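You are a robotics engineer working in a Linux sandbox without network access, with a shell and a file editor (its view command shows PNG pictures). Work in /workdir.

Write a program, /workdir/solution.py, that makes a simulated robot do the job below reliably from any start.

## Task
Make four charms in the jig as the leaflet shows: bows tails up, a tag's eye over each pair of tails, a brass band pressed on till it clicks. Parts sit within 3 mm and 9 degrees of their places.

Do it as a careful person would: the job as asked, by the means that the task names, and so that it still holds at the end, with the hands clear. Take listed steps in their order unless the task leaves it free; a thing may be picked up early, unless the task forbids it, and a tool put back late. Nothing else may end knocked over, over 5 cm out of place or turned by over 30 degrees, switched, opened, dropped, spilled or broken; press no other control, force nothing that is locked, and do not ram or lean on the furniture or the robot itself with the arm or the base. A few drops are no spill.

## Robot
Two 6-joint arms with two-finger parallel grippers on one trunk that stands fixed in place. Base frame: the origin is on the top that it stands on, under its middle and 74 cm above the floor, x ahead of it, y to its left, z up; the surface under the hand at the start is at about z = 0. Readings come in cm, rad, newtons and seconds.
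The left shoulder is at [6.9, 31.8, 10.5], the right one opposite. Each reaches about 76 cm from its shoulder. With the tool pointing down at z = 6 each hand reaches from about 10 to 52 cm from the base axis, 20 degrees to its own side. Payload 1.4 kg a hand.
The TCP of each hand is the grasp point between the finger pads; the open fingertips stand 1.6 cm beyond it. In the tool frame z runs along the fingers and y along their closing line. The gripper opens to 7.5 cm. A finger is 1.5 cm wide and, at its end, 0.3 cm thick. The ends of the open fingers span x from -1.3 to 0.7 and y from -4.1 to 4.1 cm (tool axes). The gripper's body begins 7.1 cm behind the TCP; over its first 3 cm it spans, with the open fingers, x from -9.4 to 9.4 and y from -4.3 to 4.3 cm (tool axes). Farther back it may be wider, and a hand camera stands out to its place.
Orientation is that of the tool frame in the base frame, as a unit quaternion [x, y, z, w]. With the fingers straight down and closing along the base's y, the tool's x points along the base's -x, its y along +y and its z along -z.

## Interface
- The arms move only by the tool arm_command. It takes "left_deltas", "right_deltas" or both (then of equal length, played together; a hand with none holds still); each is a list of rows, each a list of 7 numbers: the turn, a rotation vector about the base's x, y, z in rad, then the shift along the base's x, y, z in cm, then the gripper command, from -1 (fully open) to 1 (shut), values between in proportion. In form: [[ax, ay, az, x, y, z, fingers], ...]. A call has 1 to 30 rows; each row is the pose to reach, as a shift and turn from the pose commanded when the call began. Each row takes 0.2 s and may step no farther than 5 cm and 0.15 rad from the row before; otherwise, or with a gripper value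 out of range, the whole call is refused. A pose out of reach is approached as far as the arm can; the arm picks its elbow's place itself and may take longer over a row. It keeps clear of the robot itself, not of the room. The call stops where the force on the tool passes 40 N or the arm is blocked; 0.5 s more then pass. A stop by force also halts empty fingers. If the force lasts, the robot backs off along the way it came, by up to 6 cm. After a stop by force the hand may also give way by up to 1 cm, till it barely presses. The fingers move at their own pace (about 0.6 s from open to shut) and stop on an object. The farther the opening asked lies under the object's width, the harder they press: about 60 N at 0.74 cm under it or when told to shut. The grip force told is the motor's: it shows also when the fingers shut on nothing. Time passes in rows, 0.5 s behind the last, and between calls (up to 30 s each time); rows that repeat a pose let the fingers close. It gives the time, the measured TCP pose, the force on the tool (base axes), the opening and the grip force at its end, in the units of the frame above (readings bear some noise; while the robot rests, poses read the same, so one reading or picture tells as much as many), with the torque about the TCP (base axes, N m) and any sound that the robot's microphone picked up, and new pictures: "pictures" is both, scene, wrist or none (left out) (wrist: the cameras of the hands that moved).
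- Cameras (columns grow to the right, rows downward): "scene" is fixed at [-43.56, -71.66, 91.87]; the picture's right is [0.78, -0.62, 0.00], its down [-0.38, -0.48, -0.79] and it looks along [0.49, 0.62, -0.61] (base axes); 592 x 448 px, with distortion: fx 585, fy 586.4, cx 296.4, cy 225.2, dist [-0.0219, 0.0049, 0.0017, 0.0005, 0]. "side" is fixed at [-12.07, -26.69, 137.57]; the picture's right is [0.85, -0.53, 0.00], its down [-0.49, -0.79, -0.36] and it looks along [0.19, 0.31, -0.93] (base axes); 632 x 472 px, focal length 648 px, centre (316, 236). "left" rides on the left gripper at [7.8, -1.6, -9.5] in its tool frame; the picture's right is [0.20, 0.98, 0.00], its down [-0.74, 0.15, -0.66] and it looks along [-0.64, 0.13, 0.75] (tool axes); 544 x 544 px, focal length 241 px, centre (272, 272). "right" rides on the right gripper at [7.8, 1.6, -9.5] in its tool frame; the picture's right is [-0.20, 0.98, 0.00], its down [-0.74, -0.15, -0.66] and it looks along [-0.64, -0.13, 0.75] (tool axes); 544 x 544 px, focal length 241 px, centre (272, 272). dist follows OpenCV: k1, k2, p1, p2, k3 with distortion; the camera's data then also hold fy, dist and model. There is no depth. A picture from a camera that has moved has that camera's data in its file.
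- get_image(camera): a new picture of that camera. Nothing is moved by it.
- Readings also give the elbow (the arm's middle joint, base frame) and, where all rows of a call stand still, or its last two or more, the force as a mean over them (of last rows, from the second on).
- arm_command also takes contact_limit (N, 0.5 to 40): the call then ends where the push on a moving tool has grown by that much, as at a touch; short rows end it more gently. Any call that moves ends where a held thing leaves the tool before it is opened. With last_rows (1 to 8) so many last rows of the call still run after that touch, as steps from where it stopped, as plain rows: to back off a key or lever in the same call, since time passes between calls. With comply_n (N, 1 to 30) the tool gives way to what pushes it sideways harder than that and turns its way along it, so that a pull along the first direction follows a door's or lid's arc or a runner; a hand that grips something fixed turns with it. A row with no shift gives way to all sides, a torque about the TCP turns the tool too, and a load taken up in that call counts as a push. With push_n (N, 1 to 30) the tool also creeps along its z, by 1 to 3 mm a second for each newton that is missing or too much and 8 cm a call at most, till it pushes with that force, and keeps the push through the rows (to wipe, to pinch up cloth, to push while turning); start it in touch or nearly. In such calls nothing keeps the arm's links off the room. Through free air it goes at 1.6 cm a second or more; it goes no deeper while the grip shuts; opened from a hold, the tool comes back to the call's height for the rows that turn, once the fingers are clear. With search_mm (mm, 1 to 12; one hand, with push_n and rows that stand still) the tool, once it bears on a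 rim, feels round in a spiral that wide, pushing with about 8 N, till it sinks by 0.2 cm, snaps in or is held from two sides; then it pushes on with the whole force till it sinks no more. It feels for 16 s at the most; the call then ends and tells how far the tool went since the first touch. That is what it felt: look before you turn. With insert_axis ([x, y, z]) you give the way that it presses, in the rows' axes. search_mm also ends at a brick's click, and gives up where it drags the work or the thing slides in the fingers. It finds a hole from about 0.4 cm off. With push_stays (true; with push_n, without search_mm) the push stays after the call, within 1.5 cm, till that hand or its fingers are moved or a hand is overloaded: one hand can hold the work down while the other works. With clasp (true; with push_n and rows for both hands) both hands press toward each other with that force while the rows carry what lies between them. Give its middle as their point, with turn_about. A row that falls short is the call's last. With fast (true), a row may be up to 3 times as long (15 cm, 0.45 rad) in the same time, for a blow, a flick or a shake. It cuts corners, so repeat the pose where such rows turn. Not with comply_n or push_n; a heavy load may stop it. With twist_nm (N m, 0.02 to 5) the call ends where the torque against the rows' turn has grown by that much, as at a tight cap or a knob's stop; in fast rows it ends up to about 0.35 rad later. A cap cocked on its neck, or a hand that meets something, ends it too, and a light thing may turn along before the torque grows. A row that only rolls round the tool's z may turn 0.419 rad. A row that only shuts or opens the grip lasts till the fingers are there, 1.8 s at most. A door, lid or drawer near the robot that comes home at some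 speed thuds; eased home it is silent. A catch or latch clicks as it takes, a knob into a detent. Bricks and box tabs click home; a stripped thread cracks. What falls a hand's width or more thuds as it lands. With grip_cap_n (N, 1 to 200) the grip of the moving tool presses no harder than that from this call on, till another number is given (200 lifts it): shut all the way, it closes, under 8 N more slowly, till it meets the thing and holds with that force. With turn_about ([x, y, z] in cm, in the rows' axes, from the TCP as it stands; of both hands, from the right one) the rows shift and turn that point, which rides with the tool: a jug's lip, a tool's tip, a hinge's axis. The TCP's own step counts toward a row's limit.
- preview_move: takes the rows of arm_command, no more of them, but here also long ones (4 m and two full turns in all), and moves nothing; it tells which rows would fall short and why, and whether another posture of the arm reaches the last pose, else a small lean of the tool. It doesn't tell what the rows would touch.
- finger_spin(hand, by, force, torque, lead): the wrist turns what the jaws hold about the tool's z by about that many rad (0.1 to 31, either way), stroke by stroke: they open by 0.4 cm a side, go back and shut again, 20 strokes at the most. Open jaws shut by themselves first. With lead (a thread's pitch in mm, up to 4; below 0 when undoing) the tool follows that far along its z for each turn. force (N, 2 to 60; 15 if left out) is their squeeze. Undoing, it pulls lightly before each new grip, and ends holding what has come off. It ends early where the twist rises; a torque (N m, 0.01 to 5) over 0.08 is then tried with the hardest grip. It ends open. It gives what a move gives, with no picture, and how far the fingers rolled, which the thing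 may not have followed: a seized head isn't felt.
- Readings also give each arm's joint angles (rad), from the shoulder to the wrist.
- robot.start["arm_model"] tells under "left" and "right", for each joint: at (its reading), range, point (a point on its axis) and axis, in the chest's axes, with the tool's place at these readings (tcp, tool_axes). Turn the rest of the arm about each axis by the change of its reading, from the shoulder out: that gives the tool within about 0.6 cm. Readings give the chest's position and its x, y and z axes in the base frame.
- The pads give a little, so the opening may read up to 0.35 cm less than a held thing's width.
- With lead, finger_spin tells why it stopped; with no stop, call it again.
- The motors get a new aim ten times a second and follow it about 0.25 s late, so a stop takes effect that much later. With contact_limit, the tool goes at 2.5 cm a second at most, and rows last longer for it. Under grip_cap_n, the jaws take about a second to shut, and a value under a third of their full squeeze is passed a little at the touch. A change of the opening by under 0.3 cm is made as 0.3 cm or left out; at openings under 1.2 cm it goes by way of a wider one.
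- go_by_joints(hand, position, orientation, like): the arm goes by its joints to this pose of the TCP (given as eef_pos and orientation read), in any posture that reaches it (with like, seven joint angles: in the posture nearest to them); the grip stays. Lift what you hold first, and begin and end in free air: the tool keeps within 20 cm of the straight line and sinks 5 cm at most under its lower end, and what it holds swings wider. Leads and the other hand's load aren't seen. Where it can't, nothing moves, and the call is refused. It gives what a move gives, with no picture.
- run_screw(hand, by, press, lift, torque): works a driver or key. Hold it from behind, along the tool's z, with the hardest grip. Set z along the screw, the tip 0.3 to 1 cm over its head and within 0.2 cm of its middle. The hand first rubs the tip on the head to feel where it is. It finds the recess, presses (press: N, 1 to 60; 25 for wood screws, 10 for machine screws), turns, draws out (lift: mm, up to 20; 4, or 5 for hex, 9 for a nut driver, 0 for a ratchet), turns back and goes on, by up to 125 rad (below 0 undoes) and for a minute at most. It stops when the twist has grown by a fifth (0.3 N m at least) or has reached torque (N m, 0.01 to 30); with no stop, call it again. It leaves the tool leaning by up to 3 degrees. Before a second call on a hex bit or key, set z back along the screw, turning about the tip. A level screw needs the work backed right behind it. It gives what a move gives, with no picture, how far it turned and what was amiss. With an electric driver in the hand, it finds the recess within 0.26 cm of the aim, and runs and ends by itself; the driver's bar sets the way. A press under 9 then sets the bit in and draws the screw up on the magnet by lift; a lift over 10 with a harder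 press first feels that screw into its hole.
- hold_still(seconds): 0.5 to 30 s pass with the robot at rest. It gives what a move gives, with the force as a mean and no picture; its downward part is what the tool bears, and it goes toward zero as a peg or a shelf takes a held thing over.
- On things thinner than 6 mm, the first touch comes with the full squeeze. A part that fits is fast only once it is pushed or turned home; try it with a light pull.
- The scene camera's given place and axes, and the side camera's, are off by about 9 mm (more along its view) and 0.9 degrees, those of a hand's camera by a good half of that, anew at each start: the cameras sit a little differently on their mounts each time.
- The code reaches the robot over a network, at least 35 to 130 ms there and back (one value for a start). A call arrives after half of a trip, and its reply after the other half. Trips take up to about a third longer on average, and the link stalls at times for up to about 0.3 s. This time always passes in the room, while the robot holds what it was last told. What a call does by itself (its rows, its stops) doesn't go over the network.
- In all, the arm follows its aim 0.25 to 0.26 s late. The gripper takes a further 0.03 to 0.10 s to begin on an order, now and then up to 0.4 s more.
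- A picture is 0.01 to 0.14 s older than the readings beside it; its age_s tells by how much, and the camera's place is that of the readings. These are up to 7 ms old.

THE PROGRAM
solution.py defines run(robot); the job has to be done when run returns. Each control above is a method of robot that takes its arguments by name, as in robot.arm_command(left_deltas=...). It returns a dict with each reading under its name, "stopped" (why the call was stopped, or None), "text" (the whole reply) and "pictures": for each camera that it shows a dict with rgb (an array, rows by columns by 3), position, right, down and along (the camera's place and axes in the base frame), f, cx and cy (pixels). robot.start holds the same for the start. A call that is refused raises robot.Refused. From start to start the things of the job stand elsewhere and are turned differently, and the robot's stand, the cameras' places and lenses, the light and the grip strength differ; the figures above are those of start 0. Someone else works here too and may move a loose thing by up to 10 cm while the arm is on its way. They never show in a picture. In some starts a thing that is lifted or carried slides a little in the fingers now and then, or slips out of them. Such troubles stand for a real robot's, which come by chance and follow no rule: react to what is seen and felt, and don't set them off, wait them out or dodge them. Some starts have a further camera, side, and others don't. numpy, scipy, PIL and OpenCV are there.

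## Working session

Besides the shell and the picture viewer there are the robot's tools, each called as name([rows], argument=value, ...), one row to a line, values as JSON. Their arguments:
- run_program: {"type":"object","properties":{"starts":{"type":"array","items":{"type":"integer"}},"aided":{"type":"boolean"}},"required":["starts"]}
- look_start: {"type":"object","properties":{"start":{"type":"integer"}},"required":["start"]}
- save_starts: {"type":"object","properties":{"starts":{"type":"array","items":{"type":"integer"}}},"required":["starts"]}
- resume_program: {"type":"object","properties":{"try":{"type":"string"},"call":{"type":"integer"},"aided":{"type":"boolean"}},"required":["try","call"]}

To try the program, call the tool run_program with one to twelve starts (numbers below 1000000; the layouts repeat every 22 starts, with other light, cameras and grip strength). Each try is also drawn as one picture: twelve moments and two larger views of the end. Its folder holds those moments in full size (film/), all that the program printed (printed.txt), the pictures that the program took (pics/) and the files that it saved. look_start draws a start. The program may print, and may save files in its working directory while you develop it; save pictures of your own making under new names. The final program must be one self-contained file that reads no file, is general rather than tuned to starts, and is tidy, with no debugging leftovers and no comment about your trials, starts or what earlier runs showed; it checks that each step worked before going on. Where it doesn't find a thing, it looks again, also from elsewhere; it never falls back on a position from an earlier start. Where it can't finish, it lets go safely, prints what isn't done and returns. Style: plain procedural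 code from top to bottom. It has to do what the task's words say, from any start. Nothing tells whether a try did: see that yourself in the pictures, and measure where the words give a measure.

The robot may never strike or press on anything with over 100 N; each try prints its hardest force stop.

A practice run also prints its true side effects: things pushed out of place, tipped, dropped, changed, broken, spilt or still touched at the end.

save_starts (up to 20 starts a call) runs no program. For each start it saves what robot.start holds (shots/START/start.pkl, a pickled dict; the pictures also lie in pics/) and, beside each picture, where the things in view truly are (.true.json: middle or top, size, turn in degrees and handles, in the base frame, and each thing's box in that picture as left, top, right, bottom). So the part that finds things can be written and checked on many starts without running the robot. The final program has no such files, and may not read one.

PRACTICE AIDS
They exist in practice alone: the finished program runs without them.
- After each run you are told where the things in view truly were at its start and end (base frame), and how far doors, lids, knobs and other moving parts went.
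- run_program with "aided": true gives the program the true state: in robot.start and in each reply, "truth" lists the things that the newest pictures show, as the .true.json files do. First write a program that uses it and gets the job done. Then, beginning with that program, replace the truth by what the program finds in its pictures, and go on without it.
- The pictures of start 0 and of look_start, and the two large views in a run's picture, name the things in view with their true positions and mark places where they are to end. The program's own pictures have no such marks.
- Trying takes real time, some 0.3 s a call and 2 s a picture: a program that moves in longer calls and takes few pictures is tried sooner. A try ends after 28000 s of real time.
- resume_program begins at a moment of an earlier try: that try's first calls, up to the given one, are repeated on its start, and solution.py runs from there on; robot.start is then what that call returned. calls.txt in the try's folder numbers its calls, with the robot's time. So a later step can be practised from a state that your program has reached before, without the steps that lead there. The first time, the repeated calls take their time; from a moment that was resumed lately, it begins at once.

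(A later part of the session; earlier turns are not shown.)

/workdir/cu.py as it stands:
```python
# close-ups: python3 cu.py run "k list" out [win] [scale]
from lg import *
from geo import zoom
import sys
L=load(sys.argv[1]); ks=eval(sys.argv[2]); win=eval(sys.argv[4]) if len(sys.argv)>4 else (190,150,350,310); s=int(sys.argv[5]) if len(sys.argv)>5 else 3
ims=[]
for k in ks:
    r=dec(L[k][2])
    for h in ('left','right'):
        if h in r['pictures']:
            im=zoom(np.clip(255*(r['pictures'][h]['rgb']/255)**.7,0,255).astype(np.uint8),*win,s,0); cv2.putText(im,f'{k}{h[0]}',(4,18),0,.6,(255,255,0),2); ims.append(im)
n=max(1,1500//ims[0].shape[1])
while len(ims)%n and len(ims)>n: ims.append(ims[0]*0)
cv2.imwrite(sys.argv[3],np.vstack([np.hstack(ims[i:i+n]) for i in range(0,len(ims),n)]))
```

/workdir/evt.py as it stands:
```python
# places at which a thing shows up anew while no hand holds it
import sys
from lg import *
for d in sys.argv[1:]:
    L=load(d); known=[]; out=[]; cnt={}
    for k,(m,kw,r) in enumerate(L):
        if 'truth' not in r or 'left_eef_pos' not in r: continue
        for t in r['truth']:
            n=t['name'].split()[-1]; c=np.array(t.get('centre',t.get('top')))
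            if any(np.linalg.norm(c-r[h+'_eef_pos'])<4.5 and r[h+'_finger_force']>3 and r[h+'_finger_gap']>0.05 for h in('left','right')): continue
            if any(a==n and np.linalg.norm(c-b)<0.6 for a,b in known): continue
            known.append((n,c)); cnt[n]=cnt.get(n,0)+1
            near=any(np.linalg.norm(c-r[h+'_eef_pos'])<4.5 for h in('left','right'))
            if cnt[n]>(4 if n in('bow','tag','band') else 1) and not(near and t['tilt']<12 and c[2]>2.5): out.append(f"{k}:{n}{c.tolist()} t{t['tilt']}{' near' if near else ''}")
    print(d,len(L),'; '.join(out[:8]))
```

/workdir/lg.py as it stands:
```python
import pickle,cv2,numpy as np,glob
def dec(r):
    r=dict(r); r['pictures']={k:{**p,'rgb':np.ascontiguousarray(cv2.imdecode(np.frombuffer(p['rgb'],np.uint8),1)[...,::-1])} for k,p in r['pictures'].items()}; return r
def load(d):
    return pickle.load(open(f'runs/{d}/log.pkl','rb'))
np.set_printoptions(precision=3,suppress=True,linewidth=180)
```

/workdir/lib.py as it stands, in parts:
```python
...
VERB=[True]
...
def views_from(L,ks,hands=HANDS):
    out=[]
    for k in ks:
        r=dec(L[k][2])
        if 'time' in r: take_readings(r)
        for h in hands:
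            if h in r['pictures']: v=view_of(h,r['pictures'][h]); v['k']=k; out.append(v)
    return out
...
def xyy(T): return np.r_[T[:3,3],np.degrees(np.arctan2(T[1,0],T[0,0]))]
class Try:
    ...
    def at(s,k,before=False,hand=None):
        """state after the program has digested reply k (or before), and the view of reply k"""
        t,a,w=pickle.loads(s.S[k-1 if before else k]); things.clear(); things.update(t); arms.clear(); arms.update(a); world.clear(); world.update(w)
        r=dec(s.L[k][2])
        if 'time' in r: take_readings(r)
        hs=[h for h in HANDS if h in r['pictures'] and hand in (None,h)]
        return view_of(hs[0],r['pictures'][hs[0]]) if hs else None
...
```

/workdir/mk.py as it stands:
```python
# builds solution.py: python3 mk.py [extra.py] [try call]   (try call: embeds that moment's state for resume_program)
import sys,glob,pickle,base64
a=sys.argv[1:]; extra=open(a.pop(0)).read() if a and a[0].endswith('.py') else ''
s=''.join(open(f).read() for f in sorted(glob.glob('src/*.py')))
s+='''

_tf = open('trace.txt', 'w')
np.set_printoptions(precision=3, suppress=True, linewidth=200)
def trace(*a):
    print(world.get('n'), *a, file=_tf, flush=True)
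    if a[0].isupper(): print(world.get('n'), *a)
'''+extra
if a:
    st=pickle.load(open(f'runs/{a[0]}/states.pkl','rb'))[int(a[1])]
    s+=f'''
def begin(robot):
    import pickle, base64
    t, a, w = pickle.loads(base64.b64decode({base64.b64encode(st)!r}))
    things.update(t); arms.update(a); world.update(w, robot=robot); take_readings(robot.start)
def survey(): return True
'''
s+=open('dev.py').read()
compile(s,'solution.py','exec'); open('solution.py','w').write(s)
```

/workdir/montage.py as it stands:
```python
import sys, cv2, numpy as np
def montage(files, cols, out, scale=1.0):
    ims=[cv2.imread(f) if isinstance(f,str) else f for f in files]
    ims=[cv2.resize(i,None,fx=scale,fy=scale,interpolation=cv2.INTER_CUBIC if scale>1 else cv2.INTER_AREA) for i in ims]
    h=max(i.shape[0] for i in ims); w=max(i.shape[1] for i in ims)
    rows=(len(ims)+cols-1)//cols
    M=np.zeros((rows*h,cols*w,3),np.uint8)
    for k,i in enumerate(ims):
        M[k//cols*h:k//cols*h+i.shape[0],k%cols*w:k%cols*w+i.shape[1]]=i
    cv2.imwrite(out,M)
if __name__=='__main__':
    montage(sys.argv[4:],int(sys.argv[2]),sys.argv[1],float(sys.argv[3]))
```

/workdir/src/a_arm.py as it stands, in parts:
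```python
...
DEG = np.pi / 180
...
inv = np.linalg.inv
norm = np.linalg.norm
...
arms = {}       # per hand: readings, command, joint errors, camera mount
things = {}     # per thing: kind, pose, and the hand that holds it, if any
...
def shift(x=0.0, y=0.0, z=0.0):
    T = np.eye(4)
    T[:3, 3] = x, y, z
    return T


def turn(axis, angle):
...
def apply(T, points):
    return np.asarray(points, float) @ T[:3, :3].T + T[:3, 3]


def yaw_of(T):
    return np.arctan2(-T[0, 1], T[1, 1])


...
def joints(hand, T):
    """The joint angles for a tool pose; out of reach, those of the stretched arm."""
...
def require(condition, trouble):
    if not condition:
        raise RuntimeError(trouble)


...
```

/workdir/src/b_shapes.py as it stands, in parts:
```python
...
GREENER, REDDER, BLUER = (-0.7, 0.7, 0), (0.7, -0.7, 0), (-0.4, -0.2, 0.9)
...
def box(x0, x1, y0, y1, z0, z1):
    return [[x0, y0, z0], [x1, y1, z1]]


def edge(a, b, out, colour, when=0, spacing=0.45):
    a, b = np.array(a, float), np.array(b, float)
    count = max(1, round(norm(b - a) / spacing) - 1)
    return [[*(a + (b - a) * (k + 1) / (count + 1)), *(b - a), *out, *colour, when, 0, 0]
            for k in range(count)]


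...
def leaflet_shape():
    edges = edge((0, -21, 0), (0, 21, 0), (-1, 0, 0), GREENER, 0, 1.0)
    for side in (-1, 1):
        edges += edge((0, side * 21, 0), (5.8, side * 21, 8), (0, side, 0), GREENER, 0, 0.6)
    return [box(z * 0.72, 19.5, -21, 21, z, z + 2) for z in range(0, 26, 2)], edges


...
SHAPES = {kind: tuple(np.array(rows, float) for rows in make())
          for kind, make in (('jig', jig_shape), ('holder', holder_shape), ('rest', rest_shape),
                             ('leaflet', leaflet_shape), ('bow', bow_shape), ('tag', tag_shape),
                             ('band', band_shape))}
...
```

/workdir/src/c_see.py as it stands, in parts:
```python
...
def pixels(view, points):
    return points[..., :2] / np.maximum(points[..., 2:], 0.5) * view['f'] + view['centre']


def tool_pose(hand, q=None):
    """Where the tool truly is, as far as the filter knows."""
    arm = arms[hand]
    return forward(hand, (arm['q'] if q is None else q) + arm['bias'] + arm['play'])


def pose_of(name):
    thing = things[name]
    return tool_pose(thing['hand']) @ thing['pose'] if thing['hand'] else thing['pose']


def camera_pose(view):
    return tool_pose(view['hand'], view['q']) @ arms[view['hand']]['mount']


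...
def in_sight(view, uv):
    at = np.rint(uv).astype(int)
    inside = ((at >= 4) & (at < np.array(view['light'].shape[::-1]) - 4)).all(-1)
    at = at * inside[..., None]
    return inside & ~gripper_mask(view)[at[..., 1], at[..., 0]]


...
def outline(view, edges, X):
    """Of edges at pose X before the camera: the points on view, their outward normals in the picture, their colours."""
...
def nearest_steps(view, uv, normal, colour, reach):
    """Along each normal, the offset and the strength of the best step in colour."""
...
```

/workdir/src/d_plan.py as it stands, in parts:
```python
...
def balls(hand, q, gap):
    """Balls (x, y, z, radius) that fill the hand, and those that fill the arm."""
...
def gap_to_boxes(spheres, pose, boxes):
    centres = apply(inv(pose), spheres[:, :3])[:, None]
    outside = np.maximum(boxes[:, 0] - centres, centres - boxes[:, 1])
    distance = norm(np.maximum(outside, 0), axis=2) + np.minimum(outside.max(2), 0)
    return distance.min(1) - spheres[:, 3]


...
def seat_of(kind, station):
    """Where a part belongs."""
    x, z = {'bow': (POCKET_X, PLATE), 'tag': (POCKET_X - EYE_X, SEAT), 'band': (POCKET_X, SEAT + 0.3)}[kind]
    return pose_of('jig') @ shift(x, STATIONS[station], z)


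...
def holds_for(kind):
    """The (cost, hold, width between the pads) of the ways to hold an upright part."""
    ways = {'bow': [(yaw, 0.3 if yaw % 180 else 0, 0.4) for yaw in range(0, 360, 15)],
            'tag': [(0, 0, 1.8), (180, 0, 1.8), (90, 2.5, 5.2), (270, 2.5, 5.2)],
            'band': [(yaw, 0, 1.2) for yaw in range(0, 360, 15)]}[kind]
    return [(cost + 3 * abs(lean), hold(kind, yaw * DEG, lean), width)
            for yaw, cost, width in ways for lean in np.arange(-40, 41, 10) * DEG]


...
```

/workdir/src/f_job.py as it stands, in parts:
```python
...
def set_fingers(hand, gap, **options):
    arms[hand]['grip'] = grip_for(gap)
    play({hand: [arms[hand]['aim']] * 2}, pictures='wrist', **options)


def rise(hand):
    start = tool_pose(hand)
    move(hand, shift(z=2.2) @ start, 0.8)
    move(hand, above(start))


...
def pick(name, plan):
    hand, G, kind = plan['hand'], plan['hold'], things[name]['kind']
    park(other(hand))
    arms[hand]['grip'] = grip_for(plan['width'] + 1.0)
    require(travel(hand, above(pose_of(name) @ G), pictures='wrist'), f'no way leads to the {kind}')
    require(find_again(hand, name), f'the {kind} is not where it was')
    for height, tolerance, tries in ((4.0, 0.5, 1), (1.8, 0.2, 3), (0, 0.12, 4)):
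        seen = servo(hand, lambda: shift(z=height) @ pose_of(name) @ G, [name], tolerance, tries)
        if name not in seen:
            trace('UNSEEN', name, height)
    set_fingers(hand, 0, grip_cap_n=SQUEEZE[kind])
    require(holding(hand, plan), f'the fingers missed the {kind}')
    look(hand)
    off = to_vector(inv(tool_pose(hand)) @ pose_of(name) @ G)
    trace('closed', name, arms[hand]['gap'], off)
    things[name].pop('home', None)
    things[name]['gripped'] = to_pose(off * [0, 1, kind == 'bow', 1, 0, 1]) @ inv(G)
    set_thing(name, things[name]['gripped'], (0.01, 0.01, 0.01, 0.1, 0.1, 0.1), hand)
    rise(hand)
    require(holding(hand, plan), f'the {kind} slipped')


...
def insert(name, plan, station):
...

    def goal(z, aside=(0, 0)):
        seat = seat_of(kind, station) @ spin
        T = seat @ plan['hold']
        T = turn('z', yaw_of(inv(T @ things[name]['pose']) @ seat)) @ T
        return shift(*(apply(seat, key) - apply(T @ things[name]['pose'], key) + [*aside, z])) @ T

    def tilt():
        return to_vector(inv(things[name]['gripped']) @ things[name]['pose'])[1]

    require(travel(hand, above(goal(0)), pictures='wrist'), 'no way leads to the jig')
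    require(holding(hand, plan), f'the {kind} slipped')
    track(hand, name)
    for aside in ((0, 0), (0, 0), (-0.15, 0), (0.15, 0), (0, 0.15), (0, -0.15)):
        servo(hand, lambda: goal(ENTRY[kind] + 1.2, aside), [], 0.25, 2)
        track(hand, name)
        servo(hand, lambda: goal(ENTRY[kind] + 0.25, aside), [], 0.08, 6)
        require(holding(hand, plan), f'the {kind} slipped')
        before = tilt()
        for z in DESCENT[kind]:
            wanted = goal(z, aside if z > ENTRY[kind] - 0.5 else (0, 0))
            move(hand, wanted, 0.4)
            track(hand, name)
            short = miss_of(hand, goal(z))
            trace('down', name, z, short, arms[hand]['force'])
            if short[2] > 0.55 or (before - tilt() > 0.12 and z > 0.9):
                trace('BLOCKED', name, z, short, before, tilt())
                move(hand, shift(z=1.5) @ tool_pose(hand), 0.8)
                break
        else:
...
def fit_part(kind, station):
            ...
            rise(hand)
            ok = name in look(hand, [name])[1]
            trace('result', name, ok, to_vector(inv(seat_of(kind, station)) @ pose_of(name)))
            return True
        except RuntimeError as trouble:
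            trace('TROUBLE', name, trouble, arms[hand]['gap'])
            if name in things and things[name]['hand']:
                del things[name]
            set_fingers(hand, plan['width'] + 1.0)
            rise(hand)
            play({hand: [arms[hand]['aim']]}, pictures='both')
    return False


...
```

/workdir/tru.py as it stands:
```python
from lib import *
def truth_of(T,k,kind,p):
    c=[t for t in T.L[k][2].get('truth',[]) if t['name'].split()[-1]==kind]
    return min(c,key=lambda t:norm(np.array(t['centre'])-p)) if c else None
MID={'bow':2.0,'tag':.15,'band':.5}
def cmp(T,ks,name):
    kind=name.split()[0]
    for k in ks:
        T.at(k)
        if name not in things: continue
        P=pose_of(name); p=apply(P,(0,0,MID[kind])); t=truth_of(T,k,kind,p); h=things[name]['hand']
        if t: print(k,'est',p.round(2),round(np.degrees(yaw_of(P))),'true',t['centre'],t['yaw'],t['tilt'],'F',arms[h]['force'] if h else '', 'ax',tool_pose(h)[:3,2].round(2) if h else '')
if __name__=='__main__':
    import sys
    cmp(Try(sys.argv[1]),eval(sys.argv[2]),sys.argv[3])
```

View /workdir/v/a.png

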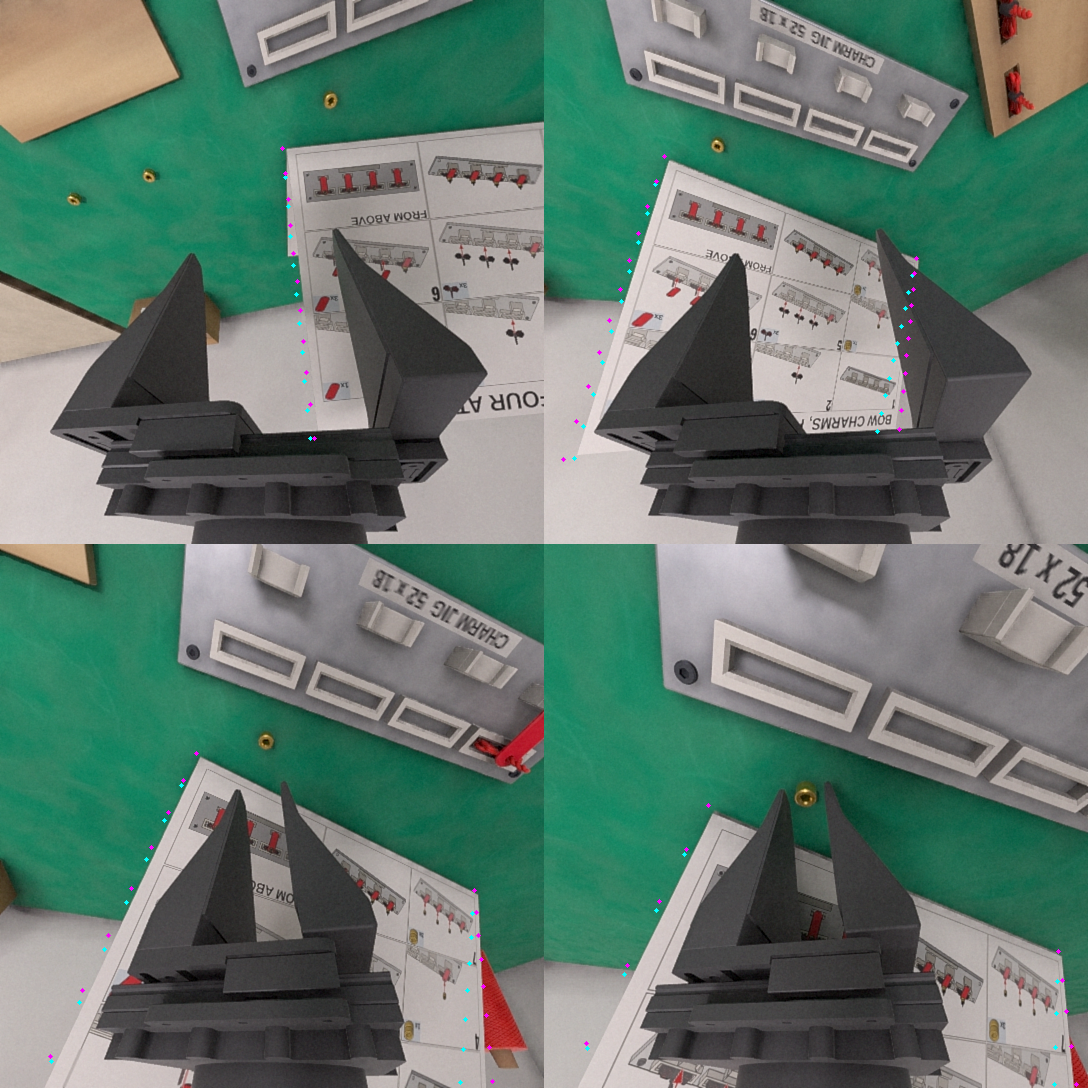

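```bash
cd /workdir && cat > t8.py <<'E'
from lib import *
from scipy.optimize import least_squares
VERB[0]=False
rows=[]
for d in ('011_start3','011_start2','011_start4','011_start6','011_start8','011_start9'):
    T=Try(d)
    tr=[t for t in T.L[0][2]['truth'] if 'leaf' in t['name']][0]
    L=shift(*tr['centre'][:2],0)@turn('z',(tr['yaw']+90)*DEG)@shift(x=-9.65)
    for k in range(20,len(T.L)-5,6):
        if not T.L[k][2].get('pictures'): continue
        v=T.at(k)
        if v is None or tool_pose(v['hand'])[2,3]<5: continue
        X=inv(camera_pose(v))@L
        ed=np.array(edge((0,-21,0.2),(0,21,0.2),(-1,0,0),GREENER,0,2.0)+[r for s in(-1,1) for r in edge((0,s*21,0),(9.2,s*21,16),(0,s,0),GREENER,0,1.0)])
        P,N,C=outline(v,ed,X); uv=pixels(v,apply(X,P)); ok=in_sight(v,uv)
        if ok.sum()<5: continue
        P,N,C,uv=P[ok],N[ok],C[ok],uv[ok]
        o,s=nearest_steps(v,uv,N,C,12)
        for p,n,u,oo,ss in zip(P,N,uv,o,s):
            if ss>25: rows.append((d,X,p,n,u+n*oo,v['f'],v['centre']))
ds=sorted({r[0] for r in rows}); print(len(rows))
def res(x):
    out=[]
    for d,X,p,n,u,f,c in rows:
        i=ds.index(d); e=x[4+3*i:7+3*i]
        if abs(p[1])>20.9: q=np.array([x[0]+x[1]*p[2],np.sign(p[1])*x[2],p[2]])
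        else: q=np.array([x[0]+x[1]*x[3],p[1],x[3]])
        s=apply(X@shift(e[0],e[1],0)@turn('z',e[2]),q); out.append((s[:2]/s[2]*f+c-u)@n)
    return np.r_[out,x[4::3]/0.03,x[5::3]/0.03,x[6::3]/0.003]
r=least_squares(res,np.r_[0,.577,21,.2,np.zeros(3*len(ds))],loss='cauchy',f_scale=1.5)
print(r.x.round(3),np.median(abs(r.fun)))
E
python3 t8.py | cut -c1-300
```

```text
1011
[-0.588  0.583 21.099  0.182  0.969 -0.757 -0.028  0.597 -0.135 -0.017 -0.037 -0.354 -0.007  0.208 -0.625  0.004  0.049 -0.024 -0.001 -0.018 -0.697 -0.002] 0.3769898302798721
```

```bash
cd /workdir && cat > sl.py <<'E'
# slides in the fingers: true pose of the held thing against the estimate
import sys
from lib import *
from tru import truth_of, MID
for d in sys.argv[1:]:
    T=Try(d); last={}; out=[]
    for k in range(1,len(T.L)):
        if 'truth' not in T.L[k][2] or not T.L[k][2]['truth']: continue
        t,a,w=pickle.loads(T.S[k]); things.clear(); things.update(t); arms.clear(); arms.update(a)
        for n in things:
            if things[n]['hand']:
                kind=things[n]['kind']; P=pose_of(n); p=apply(P,(0,0,MID[kind])); tr=truth_of(T,k,kind,p)
                if not tr: continue
                if p[2]<5.8 and n in last and last[n][1]: continue
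                e=np.r_[(np.array(tr['centre'])-p)@P[:3,:3],(tr['yaw']+90*(kind=='bow')-np.degrees(yaw_of(P))+90)%180-90 if kind!='band' else 0,tr['tilt']]
                if n in last and (norm((e-last[n][0])[:3])>0.3 or abs(e-last[n][0])[3:].max()>3.5): out.append(f'{k}:{n} z{p[2]:.1f} {(e-last[n][0]).round(1).tolist()}')
                last[n]=(e,n in last and (last[n][1] or p[2]>7))
    print(d,'; '.join(out[:6]))
E
python3 sl.py $(ls runs | grep -E '^01[01]_') | cut -c1-420
```

```text
010_start1 18:bow 3 z8.9 [0.3, 0.1, 0.0, 1.2, 0.0]; 41:tag 5 z9.5 [-0.5, 0.2, 0.0, 0.4, 1.0]; 114:bow 1 z9.0 [0.4, -0.0, 0.1, -0.1, 0.0]; 135:bow 2 z8.9 [0.3, 0.2, 0.1, 0.0, 1.0]; 160:tag 6 z9.4 [-0.5, 0.4, 0.2, 0.7, -1.0]; 186:tag 7 z10.9 [-0.3, -0.1, 0.3, -0.8, 1.0]
010_start11 
010_start12 
010_start13 18:bow 4 z8.9 [0.4, -0.2, -0.0, 0.4, 0.0]; 39:tag 6 z9.5 [0.4, 0.1, 0.1, -0.1, 0.0]; 58:band 11 z9.3 [0.8, -0.3, -0.0, 0.0, 1.0]; 81:bow 3 z9.0 [0.3, -0.2, 0.0, -0.1, 0.0]; 98:bow 2 z8.6 [0.3, -0.2, 0.1, 0.7, 0.0]; 135:bow 1 z8.8 [0.5, -0.2, -0.1, -0.3, 0.0]
010_start2 
010_start3 
010_start4 16:bow 3 z9.0 [0.4, 0.1, -0.1, -0.1, -1.0]; 50:tag 5 z9.0 [0.1, 0.2, 0.1, 0.1, 24.0]; 68:tag 5 z8.7 [-0.0, -0.4, -0.0, -2.9, -1.0]
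010_start5 18:bow 3 z8.6 [0.3, -0.5, -0.1, -0.6, 0.0]; 41:tag 5 z9.6 [-1.0, -0.3, -0.0, 1.0, 0.0]; 94:bow 1 z8.9 [0.5, -0.4, 0.0, -0.7, 0.0]; 114:bow 4 z8.7 [0.5, -0.4, 0.0, 0.1, -1.0]; 137:bow 2 z9.1 [0.6, -0.2, -0.1, 0.4, 0.0]
010_start6 
010_start7 18:bow 4 z8.8 [0.5, 0.5, -0.1, 0.6, 0.0]; 39:tag 6 z10.8 [-0.6, 0.2, 0.2, 0.5, 1.0]
010_start8 39:tag 5 z9.4 [-0.3, 0.1, 0.1, 0.1, -1.0]; 64:band 12 z9.3 [-0.3, 0.1, 0.1, 0.0, -1.0]; 132:bow 1 z8.8 [0.3, -0.2, -0.0, 0.8, 0.0]; 245:band 10 z9.2 [-1.0, -0.3, -0.2, 0.0, 2.0]
010_start9 18:bow 4 z8.8 [0.1, -0.4, -0.0, -0.3, 0.0]; 59:tag 5 z9.4 [-0.5, 0.2, 0.2, 0.7, 1.0]; 140:bow 3 z8.8 [0.2, -0.4, -0.0, -0.7, 0.0]; 159:bow 1 z8.7 [0.2, -0.3, 0.1, 3.7, 0.0]; 217:tag 6 z9.4 [-0.7, 0.1, -0.1, -0.6, 1.0]; 228:tag 6 z5.9 [0.1, 0.0, -0.0, -1.1, 24.0]
011_start1 39:tag 5 z9.6 [-0.5, 0.3, 0.0, 0.2, 1.0]; 60:band 10 z9.6 [-0.3, -0.2, -0.0, 0.0, 0.0]; 87:bow 3 z8.8 [0.3, -0.0, -0.0, -0.3, 0.0]; 106:bow 1 z8.8 [0.5, 0.1, 0.1, -0.2, 0.0]; 124:bow 2 z9.0 [0.4, 0.2, 0.1, -0.0, 0.0]; 145:tag 6 z9.2 [-0.4, 0.4, 0.2, 0.2, 0.0]
011_start11 37:tag 5 z9.4 [-0.5, 0.2, 0.1, 0.5, 1.0]; 134:tag 8 z9.5 [-0.5, 0.2, 0.2, -0.2, 1.0]; 155:tag 7 z9.6 [-0.5, 0.1, 0.1, -0.9, 1.0]; 173:tag 6 z9.7 [-0.3, 0.2, 0.1, 0.1, 1.0]; 191:band 12 z9.0 [-0.0, -0.3, 0.2, 0.0, 0.0]; 223:band 10 z9.4 [-0.5, -0.0, 0.2, 0.0, 0.0]
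011_start12 20:bow 4 z8.6 [0.5, 0.3, 0.1, -0.0, 0.0]; 42:tag 5 z9.5 [-0.7, -0.4, 0.2, 0.6, 1.0]; 64:band 11 z9.1 [-0.2, -0.5, -0.1, 0.0, 0.0]; 91:bow 2 z8.9 [0.6, 0.7, 0.0, -0.3, 0.0]; 110:bow 3 z9.0 [0.3, -0.7, -0.2, -0.2, -1.0]; 129:bow 1 z9.3 [1.4, 0.6, -0.1, 1.1, 0.0]
011_start13 20:bow 4 z9.0 [0.2, -0.2, -0.0, 0.6, 0.0]; 38:tag 6 z9.6 [0.3, 0.1, 0.1, 0.5, 0.0]; 58:band 11 z9.5 [0.7, -0.4, -0.0, 0.0, 1.0]; 81:bow 3 z9.1 [0.2, -0.2, -0.0, 0.4, 0.0]; 98:bow 2 z8.9 [0.3, -0.2, -0.1, 0.3, 0.0]; 117:bow 1 z8.9 [0.3, -0.3, -0.0, 0.8, 0.0]
011_start2 23:bow 2 z9.0 [0.4, -0.4, -0.1, -0.1, 0.0]; 43:tag 5 z9.5 [-1.0, -0.2, 0.3, 0.3, 1.0]; 84:bow 1 z8.9 [0.4, -0.5, 0.1, 0.2, 0.0]; 105:bow 4 z8.8 [0.4, -0.7, -0.1, 0.2, 0.0]; 125:bow 3 z8.8 [1.2, -1.1, -0.0, -0.6, 0.0]; 143:tag 7 z9.5 [-0.9, 0.0, 0.3, -0.5, 0.0]
011_start3 19:bow 1 z8.9 [0.4, 0.4, -0.1, -0.2, 0.0]; 40:tag 6 z9.5 [-0.7, 0.1, 0.1, -0.1, 1.0]; 72:band 10 z9.3 [-0.2, -0.2, 0.1, 0.0, 1.0]; 97:bow 4 z9.0 [0.3, 0.3, 0.0, 0.1, 0.0]; 119:bow 3 z8.9 [0.3, 0.3, -0.1, 0.2, 1.0]; 137:bow 2 z9.0 [0.2, 0.5, 0.1, -0.0, -1.0]
011_start4 37:tag 5 z9.3 [-0.3, -0.1, 0.1, -0.7, 1.0]
011_start5 22:bow 3 z8.8 [0.4, -0.4, -0.0, 0.5, 0.0]; 43:tag 5 z9.2 [-1.1, -0.4, 0.1, 0.3, 1.0]; 111:bow 1 z8.7 [0.4, -0.4, -0.1, -0.9, -1.0]; 131:bow 4 z8.7 [0.6, -0.4, -0.1, -0.5, 0.0]; 151:bow 2 z9.3 [0.7, -0.3, -0.1, -0.5, 0.0]; 172:tag 7 z9.3 [-0.6, -0.2, -0.1, 0.6, 1.0]
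011_start6 123:bow 3 z4.9 [0.0, 0.0, 0.1, 8.0, -1.0]; 259:band 12 z9.3 [0.1, -0.5, 0.0, 0.0, -1.0]
011_start7 18:bow 4 z8.8 [0.6, 0.5, 0.1, 0.8, -1.0]; 36:tag 6 z9.6 [-0.7, 0.1, 0.2, 0.6, 1.0]; 55:band 9 z9.4 [-1.2, -0.3, 0.2, 0.0, 1.0]; 86:bow 3 z8.8 [1.1, 0.4, 0.0, 0.2, 0.0]; 103:bow 1 z8.8 [1.3, 0.6, -0.1, 0.5, -2.0]; 125:bow 2 z8.4 [1.4, 0.6, -0.1, 0.5, 1.0]
011_start8 39:tag 5 z9.3 [-0.3, 0.0, 0.1, 0.1, 0.0]; 132:tag 6 z9.6 [-0.4, 0.0, 0.1, -0.2, 1.0]; 244:band 10 z9.3 [-0.4, -0.2, -0.0, 0.0, 1.0]
011_start9 20:bow 4 z9.0 [0.1, -0.4, -0.0, -0.1, 1.0]; 42:tag 5 z9.4 [-0.6, 0.1, 0.2, 0.6, 1.0]; 102:bow 3 z8.8 [0.2, -0.4, 0.0, 6.5, 0.0]; 151:bow 1 z8.9 [0.2, -0.3, 0.0, -0.5, 0.0]; 165:tag 6 z9.7 [-0.4, 0.2, 0.1, -0.6, 1.0]; 186:band 10 z9.1 [-0.4, 0.1, 0.2, 0.0, 0.0]
```

```bash
cd /workdir && cat > t8.py <<'E'
from lib import *
T=Try('011_start7')
for k in range(252,262):
    T.at(k); r=T.L[k][2]
    print(k,r['time'],[ (t['centre'],t['yaw']) for t in r.get('truth',[]) if 'leaf' in t['name']],r['left_eef_pos'],r['left_contact_force'],r['right_eef_pos'],r['right_contact_force'])
print(xyy(pose_of('leaflet')),xyy(pose_of('jig')))
E
python3 t8.py | cut -c1-300; grep -E "^25[0-9] (plan|travel)" runs/011_start7/trace.txt
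```

```text
252 336.2 [([49.9, -9.9, 13.3], -94.0)] [20.22, 42.75, 16.27] [0.7, -0.1, -0.6] [41.55, -49.95, 2.09] [2.2, -1.1, 2.0]
253 337.1 [([49.9, -9.9, 13.3], -94.0)] [20.22, 42.75, 16.27] [0.2, 1.2, -0.2] [41.55, -50.11, 1.97] [-1.7, 0.3, 0.7]
254 338.0 [([49.9, -9.9, 13.3], -94.0)] [20.22, 42.75, 16.27] [0.3, 0.6, -0.5] [41.5, -50.05, 1.89] [1.6, -1.4, 0.6]
255 339.2 [([49.9, -9.9, 13.3], -94.0)] [20.22, 42.75, 16.27] [0.5, -0.5, -0.1] [41.47, -50.1, 1.89] [0.1, -0.9, 0.0]
256 340.7 [([49.9, -9.9, 13.3], -94.0)] [20.22, 42.75, 16.27] [1.2, 0.6, -0.1] [41.5, -50.01, 3.94] [-3.2, 1.1, -0.8]
257 342.2 [([49.9, -9.9, 13.3], -94.0)] [20.22, 42.75, 16.27] [0.6, 0.5, -0.3] [41.42, -49.91, 10.94] [-8.9, 5.4, -3.7]
258 345.5 [([48.8, -0.4, 13.3], -97.0)] [20.21, 42.75, 16.27] [0.8, 0.1, 0.4] [26.75, -14.36, 10.79] [2.6, 0.6, 0.3]
259 346.6 [([48.8, -0.4, 13.3], -97.0)] [20.22, 42.75, 16.27] [-0.3, 0.5, 1.0] [26.52, -14.11, 8.02] [-0.1, -0.1, 1.3]
260 347.5 [([48.8, -0.4, 13.3], -97.0)] [20.22, 42.75, 16.27] [0.4, 0.1, 0.0] [26.54, -14.14, 6.9] [0.0, 0.9, 1.8]
261 348.4 [([48.8, -0.4, 13.3], -97.0)] [20.22, 42.75, 16.27] [0.2, -0.3, -0.6] [26.56, -14.27, 6.88] [-5.0, -1.7, -2.7]
[ 39.433 -10.296   0.003  -6.074] [24.658 -5.669  0.006 -1.734]
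257 travel right [ 26.386 -15.62   10.5  ] 1
```

```bash
cd /workdir && python3 - <<'E'
import re
s=open('src/b_shapes.py').read()
s=s.replace('''    edges = edge((0, -21, 0), (0, 21, 0), (-1, 0, 0), GREENER, 0, 1.0)
    for side in (-1, 1):
        edges += edge((0, side * 21, 0), (5.8, side * 21, 8), (0, side, 0), GREENER, 0, 0.6)
    return [box(z * 0.72, 19.5, -21, 21, z, z + 2) for z in range(0, 26, 2)], edges''','''    slope = np.tan(30 * DEG)
    edges = edge((0, -21, 0.15), (0, 21, 0.15), (-1, 0, 0), GREENER, 0, 1.0)
    for y in (-21.05, 21.05):
        edges += edge((0, y, 0.15), (10 * slope, y, 10.15), (0, np.sign(y), 0), GREENER, 0, 0.7)
    return [box(z * slope, 19.5, -21, 21, z, z + 1.5) for z in np.arange(0, 26, 1.5)], edges''')
open('src/b_shapes.py','w').write(s)
E
cat > t8.py <<'E'
from lib import *
T=Try('011_start7')
T.at(257); qa=joints('right',tool_pose('right')); T.at(258); qb=joints('right',tool_pose('right')); T.at(257)
print([round(gap_to_boxes(np.vstack(balls('right',q,1.2)),pose_of('leaflet'),SHAPES['leaflet'][0]).min(),1) for q in np.linspace(qa,qb,14)])
from tru import *
for d in ('011_start9','010_start9','011_start6'):
  T=Try(d); last={}
  for k in range(1,len(T.L)):
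    if not T.L[k][2].get('truth'): continue
    t,a,w=pickle.loads(T.S[k]); things.clear(); things.update(t); arms.clear(); arms.update(a)
    for n in things:
        if things[n]['hand']:
            kind=things[n]['kind']; P=pose_of(n); p=apply(P,(0,0,MID[kind])); tr=truth_of(T,k,kind,p)
            if tr: last.setdefault(n,[]).append((k,round(p[2],1),np.r_[(np.array(tr['centre'])-p)@P[:3,:3],(tr['yaw']+90*(kind=='bow')-np.degrees(yaw_of(P))+90)%180-90 if kind!='band' else 0,tr['tilt']].round(1).tolist()))
  print(d)
  for n,l in last.items():
    if d!='011_start6' or n=='bow 3': print(' ',n,*[l[i] for i in (0,1,2,3,5) if i<len(l)])
E
python3 t8.py | sed 's/np.float64//g; s/, / /g' | cut -c1-260
```

```text
[(14.7) (11.1) (7.7) (4.5) (1.3) (-2.1) (-2.3) (-1.1) (0.5) (2.3) (4.2) (6.3) (8.6) (10.5)]
011_start9
  bow 4 (17 (2.8) [-0.2 0.5 -0.0 1.3 1.0]) (18 (4.8) [-0.2 0.5 -0.0 1.5 1.0]) (19 (8.8) [-0.2 0.5 -0.1 1.2 1.0]) (20 (9.0) [-0.1 0.2 -0.1 1.1 2.0]) (22 (3.9) [0.1 0.1 -0.2 0.3 1.0])
  tag 5 (39 (1.9) [0.5 0.1 0.1 1.4 0.0]) (40 (3.9) [0.5 0.1 -0.0 1.4 0.0]) (41 (9.4) [0.3 0.1 0.0 0.6 0.0]) (42 (9.4) [-0.3 0.2 0.2 1.2 1.0]) (44 (5.3) [-0.2 0.2 0.1 0.9 0.0])
  band 11 (59 (0.5) [0.1 0.3 0.0 0.0 0.0]) (60 (2.6) [0.2 0.3 -0.0 0.0 0.0]) (61 (9.3) [0.1 0.3 -0.1 0.0 0.0]) (62 (9.2) [0.0 0.3 -0.1 0.0 1.0]) (64 (5.4) [0.0 0.2 -0.1 0.0 0.0])
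  bow 2 (83 (2.8) [-0.0 0.4 -0.0 1.4 0.0]) (84 (5.1) [0.1 0.4 -0.1 1.4 0.0]) (85 (8.8) [0.1 0.6 -0.0 1.5 0.0]) (86 (9.0) [0.1 0.3 -0.1 1.0 1.0]) (88 (3.9) [0.1 0.2 -0.1 1.0 1.0])
  bow 3 (99 (2.8) [-0.2 0.5 -0.0 1.4 1.0]) (100 (5.0) [-0.2 0.5 -0.1 1.4 1.0]) (101 (9.0) [-0.1 0.7 -0.0 1.5 1.0]) (102 (8.8) [0.1 0.3 -0.0 8.0 1.0]) (104 (3.9) [0.1 0.3 -0.1 8.3 1.0])
  bow 1 (148 (2.8) [-0.1 0.6 -0.1 1.3 1.0]) (149 (5.0) [-0.1 0.6 -0.0 1.4 1.0]) (150 (9.0) [-0.1 0.5 0.0 1.4 1.0]) (151 (8.9) [0.1 0.2 0.0 0.9 1.0])
  tag 6 (162 (1.9) [0.4 0.2 0.1 0.4 0.0]) (163 (4.1) [0.4 0.2 -0.1 0.4 0.0]) (164 (9.7) [0.3 0.1 -0.0 1.4 0.0]) (165 (9.7) [-0.1 0.3 0.0 0.8 1.0]) (167 (5.2) [-0.1 0.2 0.1 0.7 1.0])
  band 10 (183 (0.5) [0.5 0.1 -0.0 0.0 1.0]) (184 (2.9) [0.4 -0.0 0.0 0.0 0.0]) (185 (9.3) [0.2 0.0 0.0 0.0 0.0]) (186 (9.1) [-0.3 0.2 0.2 0.0 0.0]) (188 (5.6) [-0.3 0.1 0.2 0.0 0.0])
010_start9
  bow 4 (15 (2.6) [-0.0 0.5 0.2 1.1 1.0]) (16 (4.6) [0.0 0.4 0.1 1.3 1.0]) (17 (8.8) [0.1 0.6 0.1 1.3 1.0]) (18 (8.8) [0.2 0.2 0.1 0.9 1.0]) (20 (4.0) [0.3 0.1 0.0 0.5 1.0])
  tag 5 (56 (1.9) [0.4 0.2 0.1 0.5 0.0]) (57 (3.7) [0.5 0.1 0.0 0.5 1.0]) (58 (9.4) [0.3 0.1 0.1 0.4 0.0]) (59 (9.4) [-0.2 0.3 0.2 1.1 1.0]) (61 (5.2) [-0.1 0.2 0.2 1.0 2.0])
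  band 11 (79 (0.5) [0.1 0.3 -0.0 0.0 0.0]) (80 (2.7) [0.1 0.2 -0.1 0.0 0.0]) (81 (9.2) [0.1 0.3 -0.1 0.0 1.0]) (82 (9.3) [0.1 0.3 0.0 0.0 1.0]) (84 (5.5) [0.1 0.2 -0.0 0.0 0.0])
  bow 2 (103 (2.8) [0.3 0.5 0.0 1.2 1.0]) (104 (4.6) [0.4 0.6 0.0 1.2 1.0]) (105 (8.7) [0.2 0.6 0.1 1.1 0.0]) (106 (8.9) [0.3 0.3 0.0 0.9 1.0]) (108 (3.9) [0.3 0.3 0.0 1.2 1.0])
  bow 3 (137 (2.8) [-0.1 0.6 0.0 0.9 1.0]) (138 (4.6) [-0.0 0.6 0.1 0.9 1.0]) (139 (8.9) [-0.0 0.7 0.1 0.9 1.0]) (140 (8.8) [0.2 0.3 0.0 0.2 1.0]) (142 (3.9) [0.2 0.3 0.0 0.8 1.0])
  bow 1 (156 (3.0) [0.1 0.5 -0.1 1.2 1.0]) (157 (4.9) [0.1 0.6 -0.0 1.2 1.0]) (158 (8.7) [0.1 0.6 -0.0 1.2 1.0]) (159 (8.7) [0.3 0.3 0.0 4.8 1.0]) (161 (3.9) [0.3 0.2 -0.0 4.9 0.0])
  tag 6 (214 (1.8) [0.4 0.2 0.2 0.3 0.0]) (215 (3.5) [0.5 0.2 0.1 0.3 1.0]) (216 (9.3) [0.4 0.1 0.2 1.3 0.0]) (217 (9.4) [-0.2 0.2 0.1 0.7 1.0]) (219 (5.2) [-0.2 0.3 0.2 1.1 1.0])
  tag 7 (277 (1.9) [0.6 0.5 0.1 0.0 0.0]) (278 (3.4) [0.6 0.5 0.1 0.0 1.0]) (279 (9.5) [0.4 0.5 0.1 0.0 1.0]) (280 (9.3) [-0.3 0.8 0.4 -0.0 1.0]) (282 (6.1) [-0.2 0.7 0.4 0.0 2.0])
011_start6
  bow 3 (122 (2.8) [0.3 0.3 -0.0 -0.6 2.0]) (123 (4.9) [0.3 0.3 0.0 7.4 1.0]) (124 (8.2) [0.3 0.4 -0.0 7.5 2.0]) (125 (8.7) [0.1 0.5 -0.2 7.7 0.0]) (127 (3.8) [0.1 0.6 -0.1 7.0 0.0])
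```

```bash
cd /workdir; python3 cu.py 011_start9 "[98,99,100,101,102,103,150,151,152]" v/a.png "(200,170,360,290)" 3
```

```text
(no output)
```

View /workdir/v/a.png

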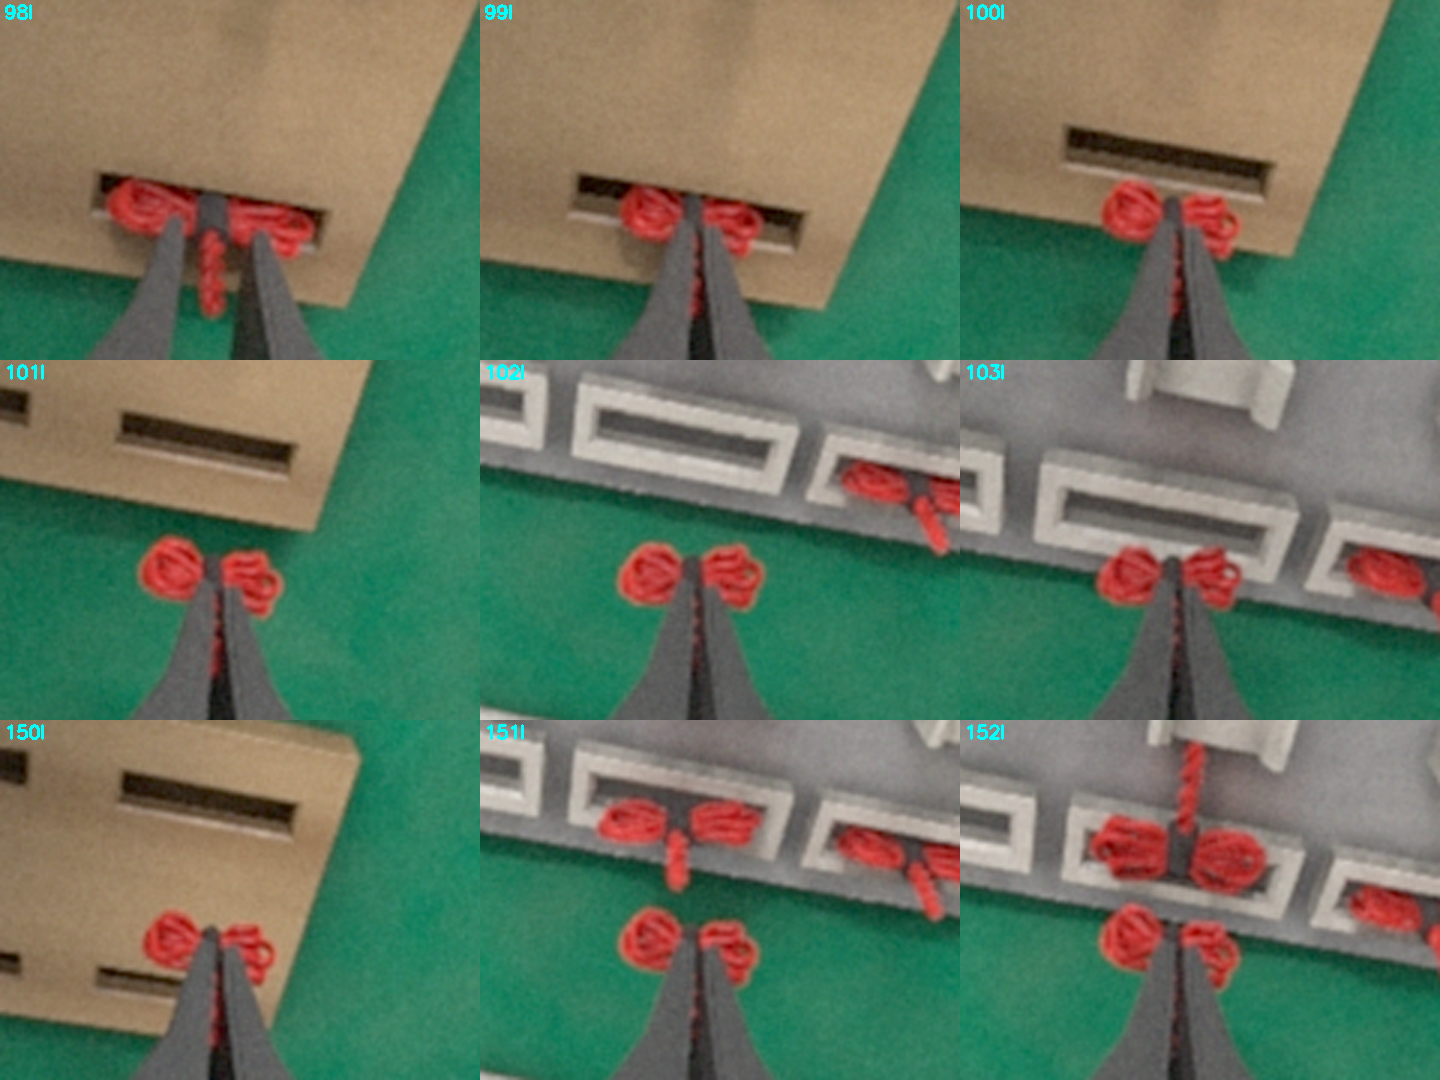

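```bash
cd /workdir && cp -r src old/src_011 && python3 - <<'E'
s=open('src/d_plan.py').read()
s=s.replace("[(0, 0, 1.8), (180, 0, 1.8), (90, 2.5, 5.2), (270, 2.5, 5.2)]","[(0, 0, 1.8), (180, 0, 1.8)]")
open('src/d_plan.py','w').write(s)
s=open('src/f_job.py').read()
s=s.replace('''            trace('UNSEEN', name, height)
''','''            trace('UNSEEN', name, height)
            require(kind != 'band' or height == 0, 'the band has moved')
''')
s=s.replace('''    def goal(z, aside=(0, 0)):
        seat = seat_of(kind, station) @ spin
''','''    def goal(z, aside=(0, 0, 0)):
        seat = seat_of(kind, station) @ spin @ turn('z', aside[2] * DEG)
''').replace("[*aside, z]","[*aside[:2], z]")
s=s.replace("for aside in ((0, 0), (0, 0), (-0.15, 0), (0.15, 0), (0, 0.15), (0, -0.15)):","for aside in ((0, 0, 0), (0, 0, 7), (0, 0, -7), (-0.15, 0, 0), (0.15, 0, 0), (0, 0.15, 0), (0, -0.15, 0)):")
s=s.replace("else (0, 0))\n","else (0, 0, aside[2]))\n")
s=s.replace('''            set_fingers(hand, plan['width'] + 1.0)
            rise(hand)
''','''            set_fingers(hand, plan['width'] + 1.0)
            if tool_pose(hand)[2, 3] < 9:
                rise(hand)
''')
open('src/f_job.py','w').write(s)
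E
python3 mk.py
```

```text
(no output)
```

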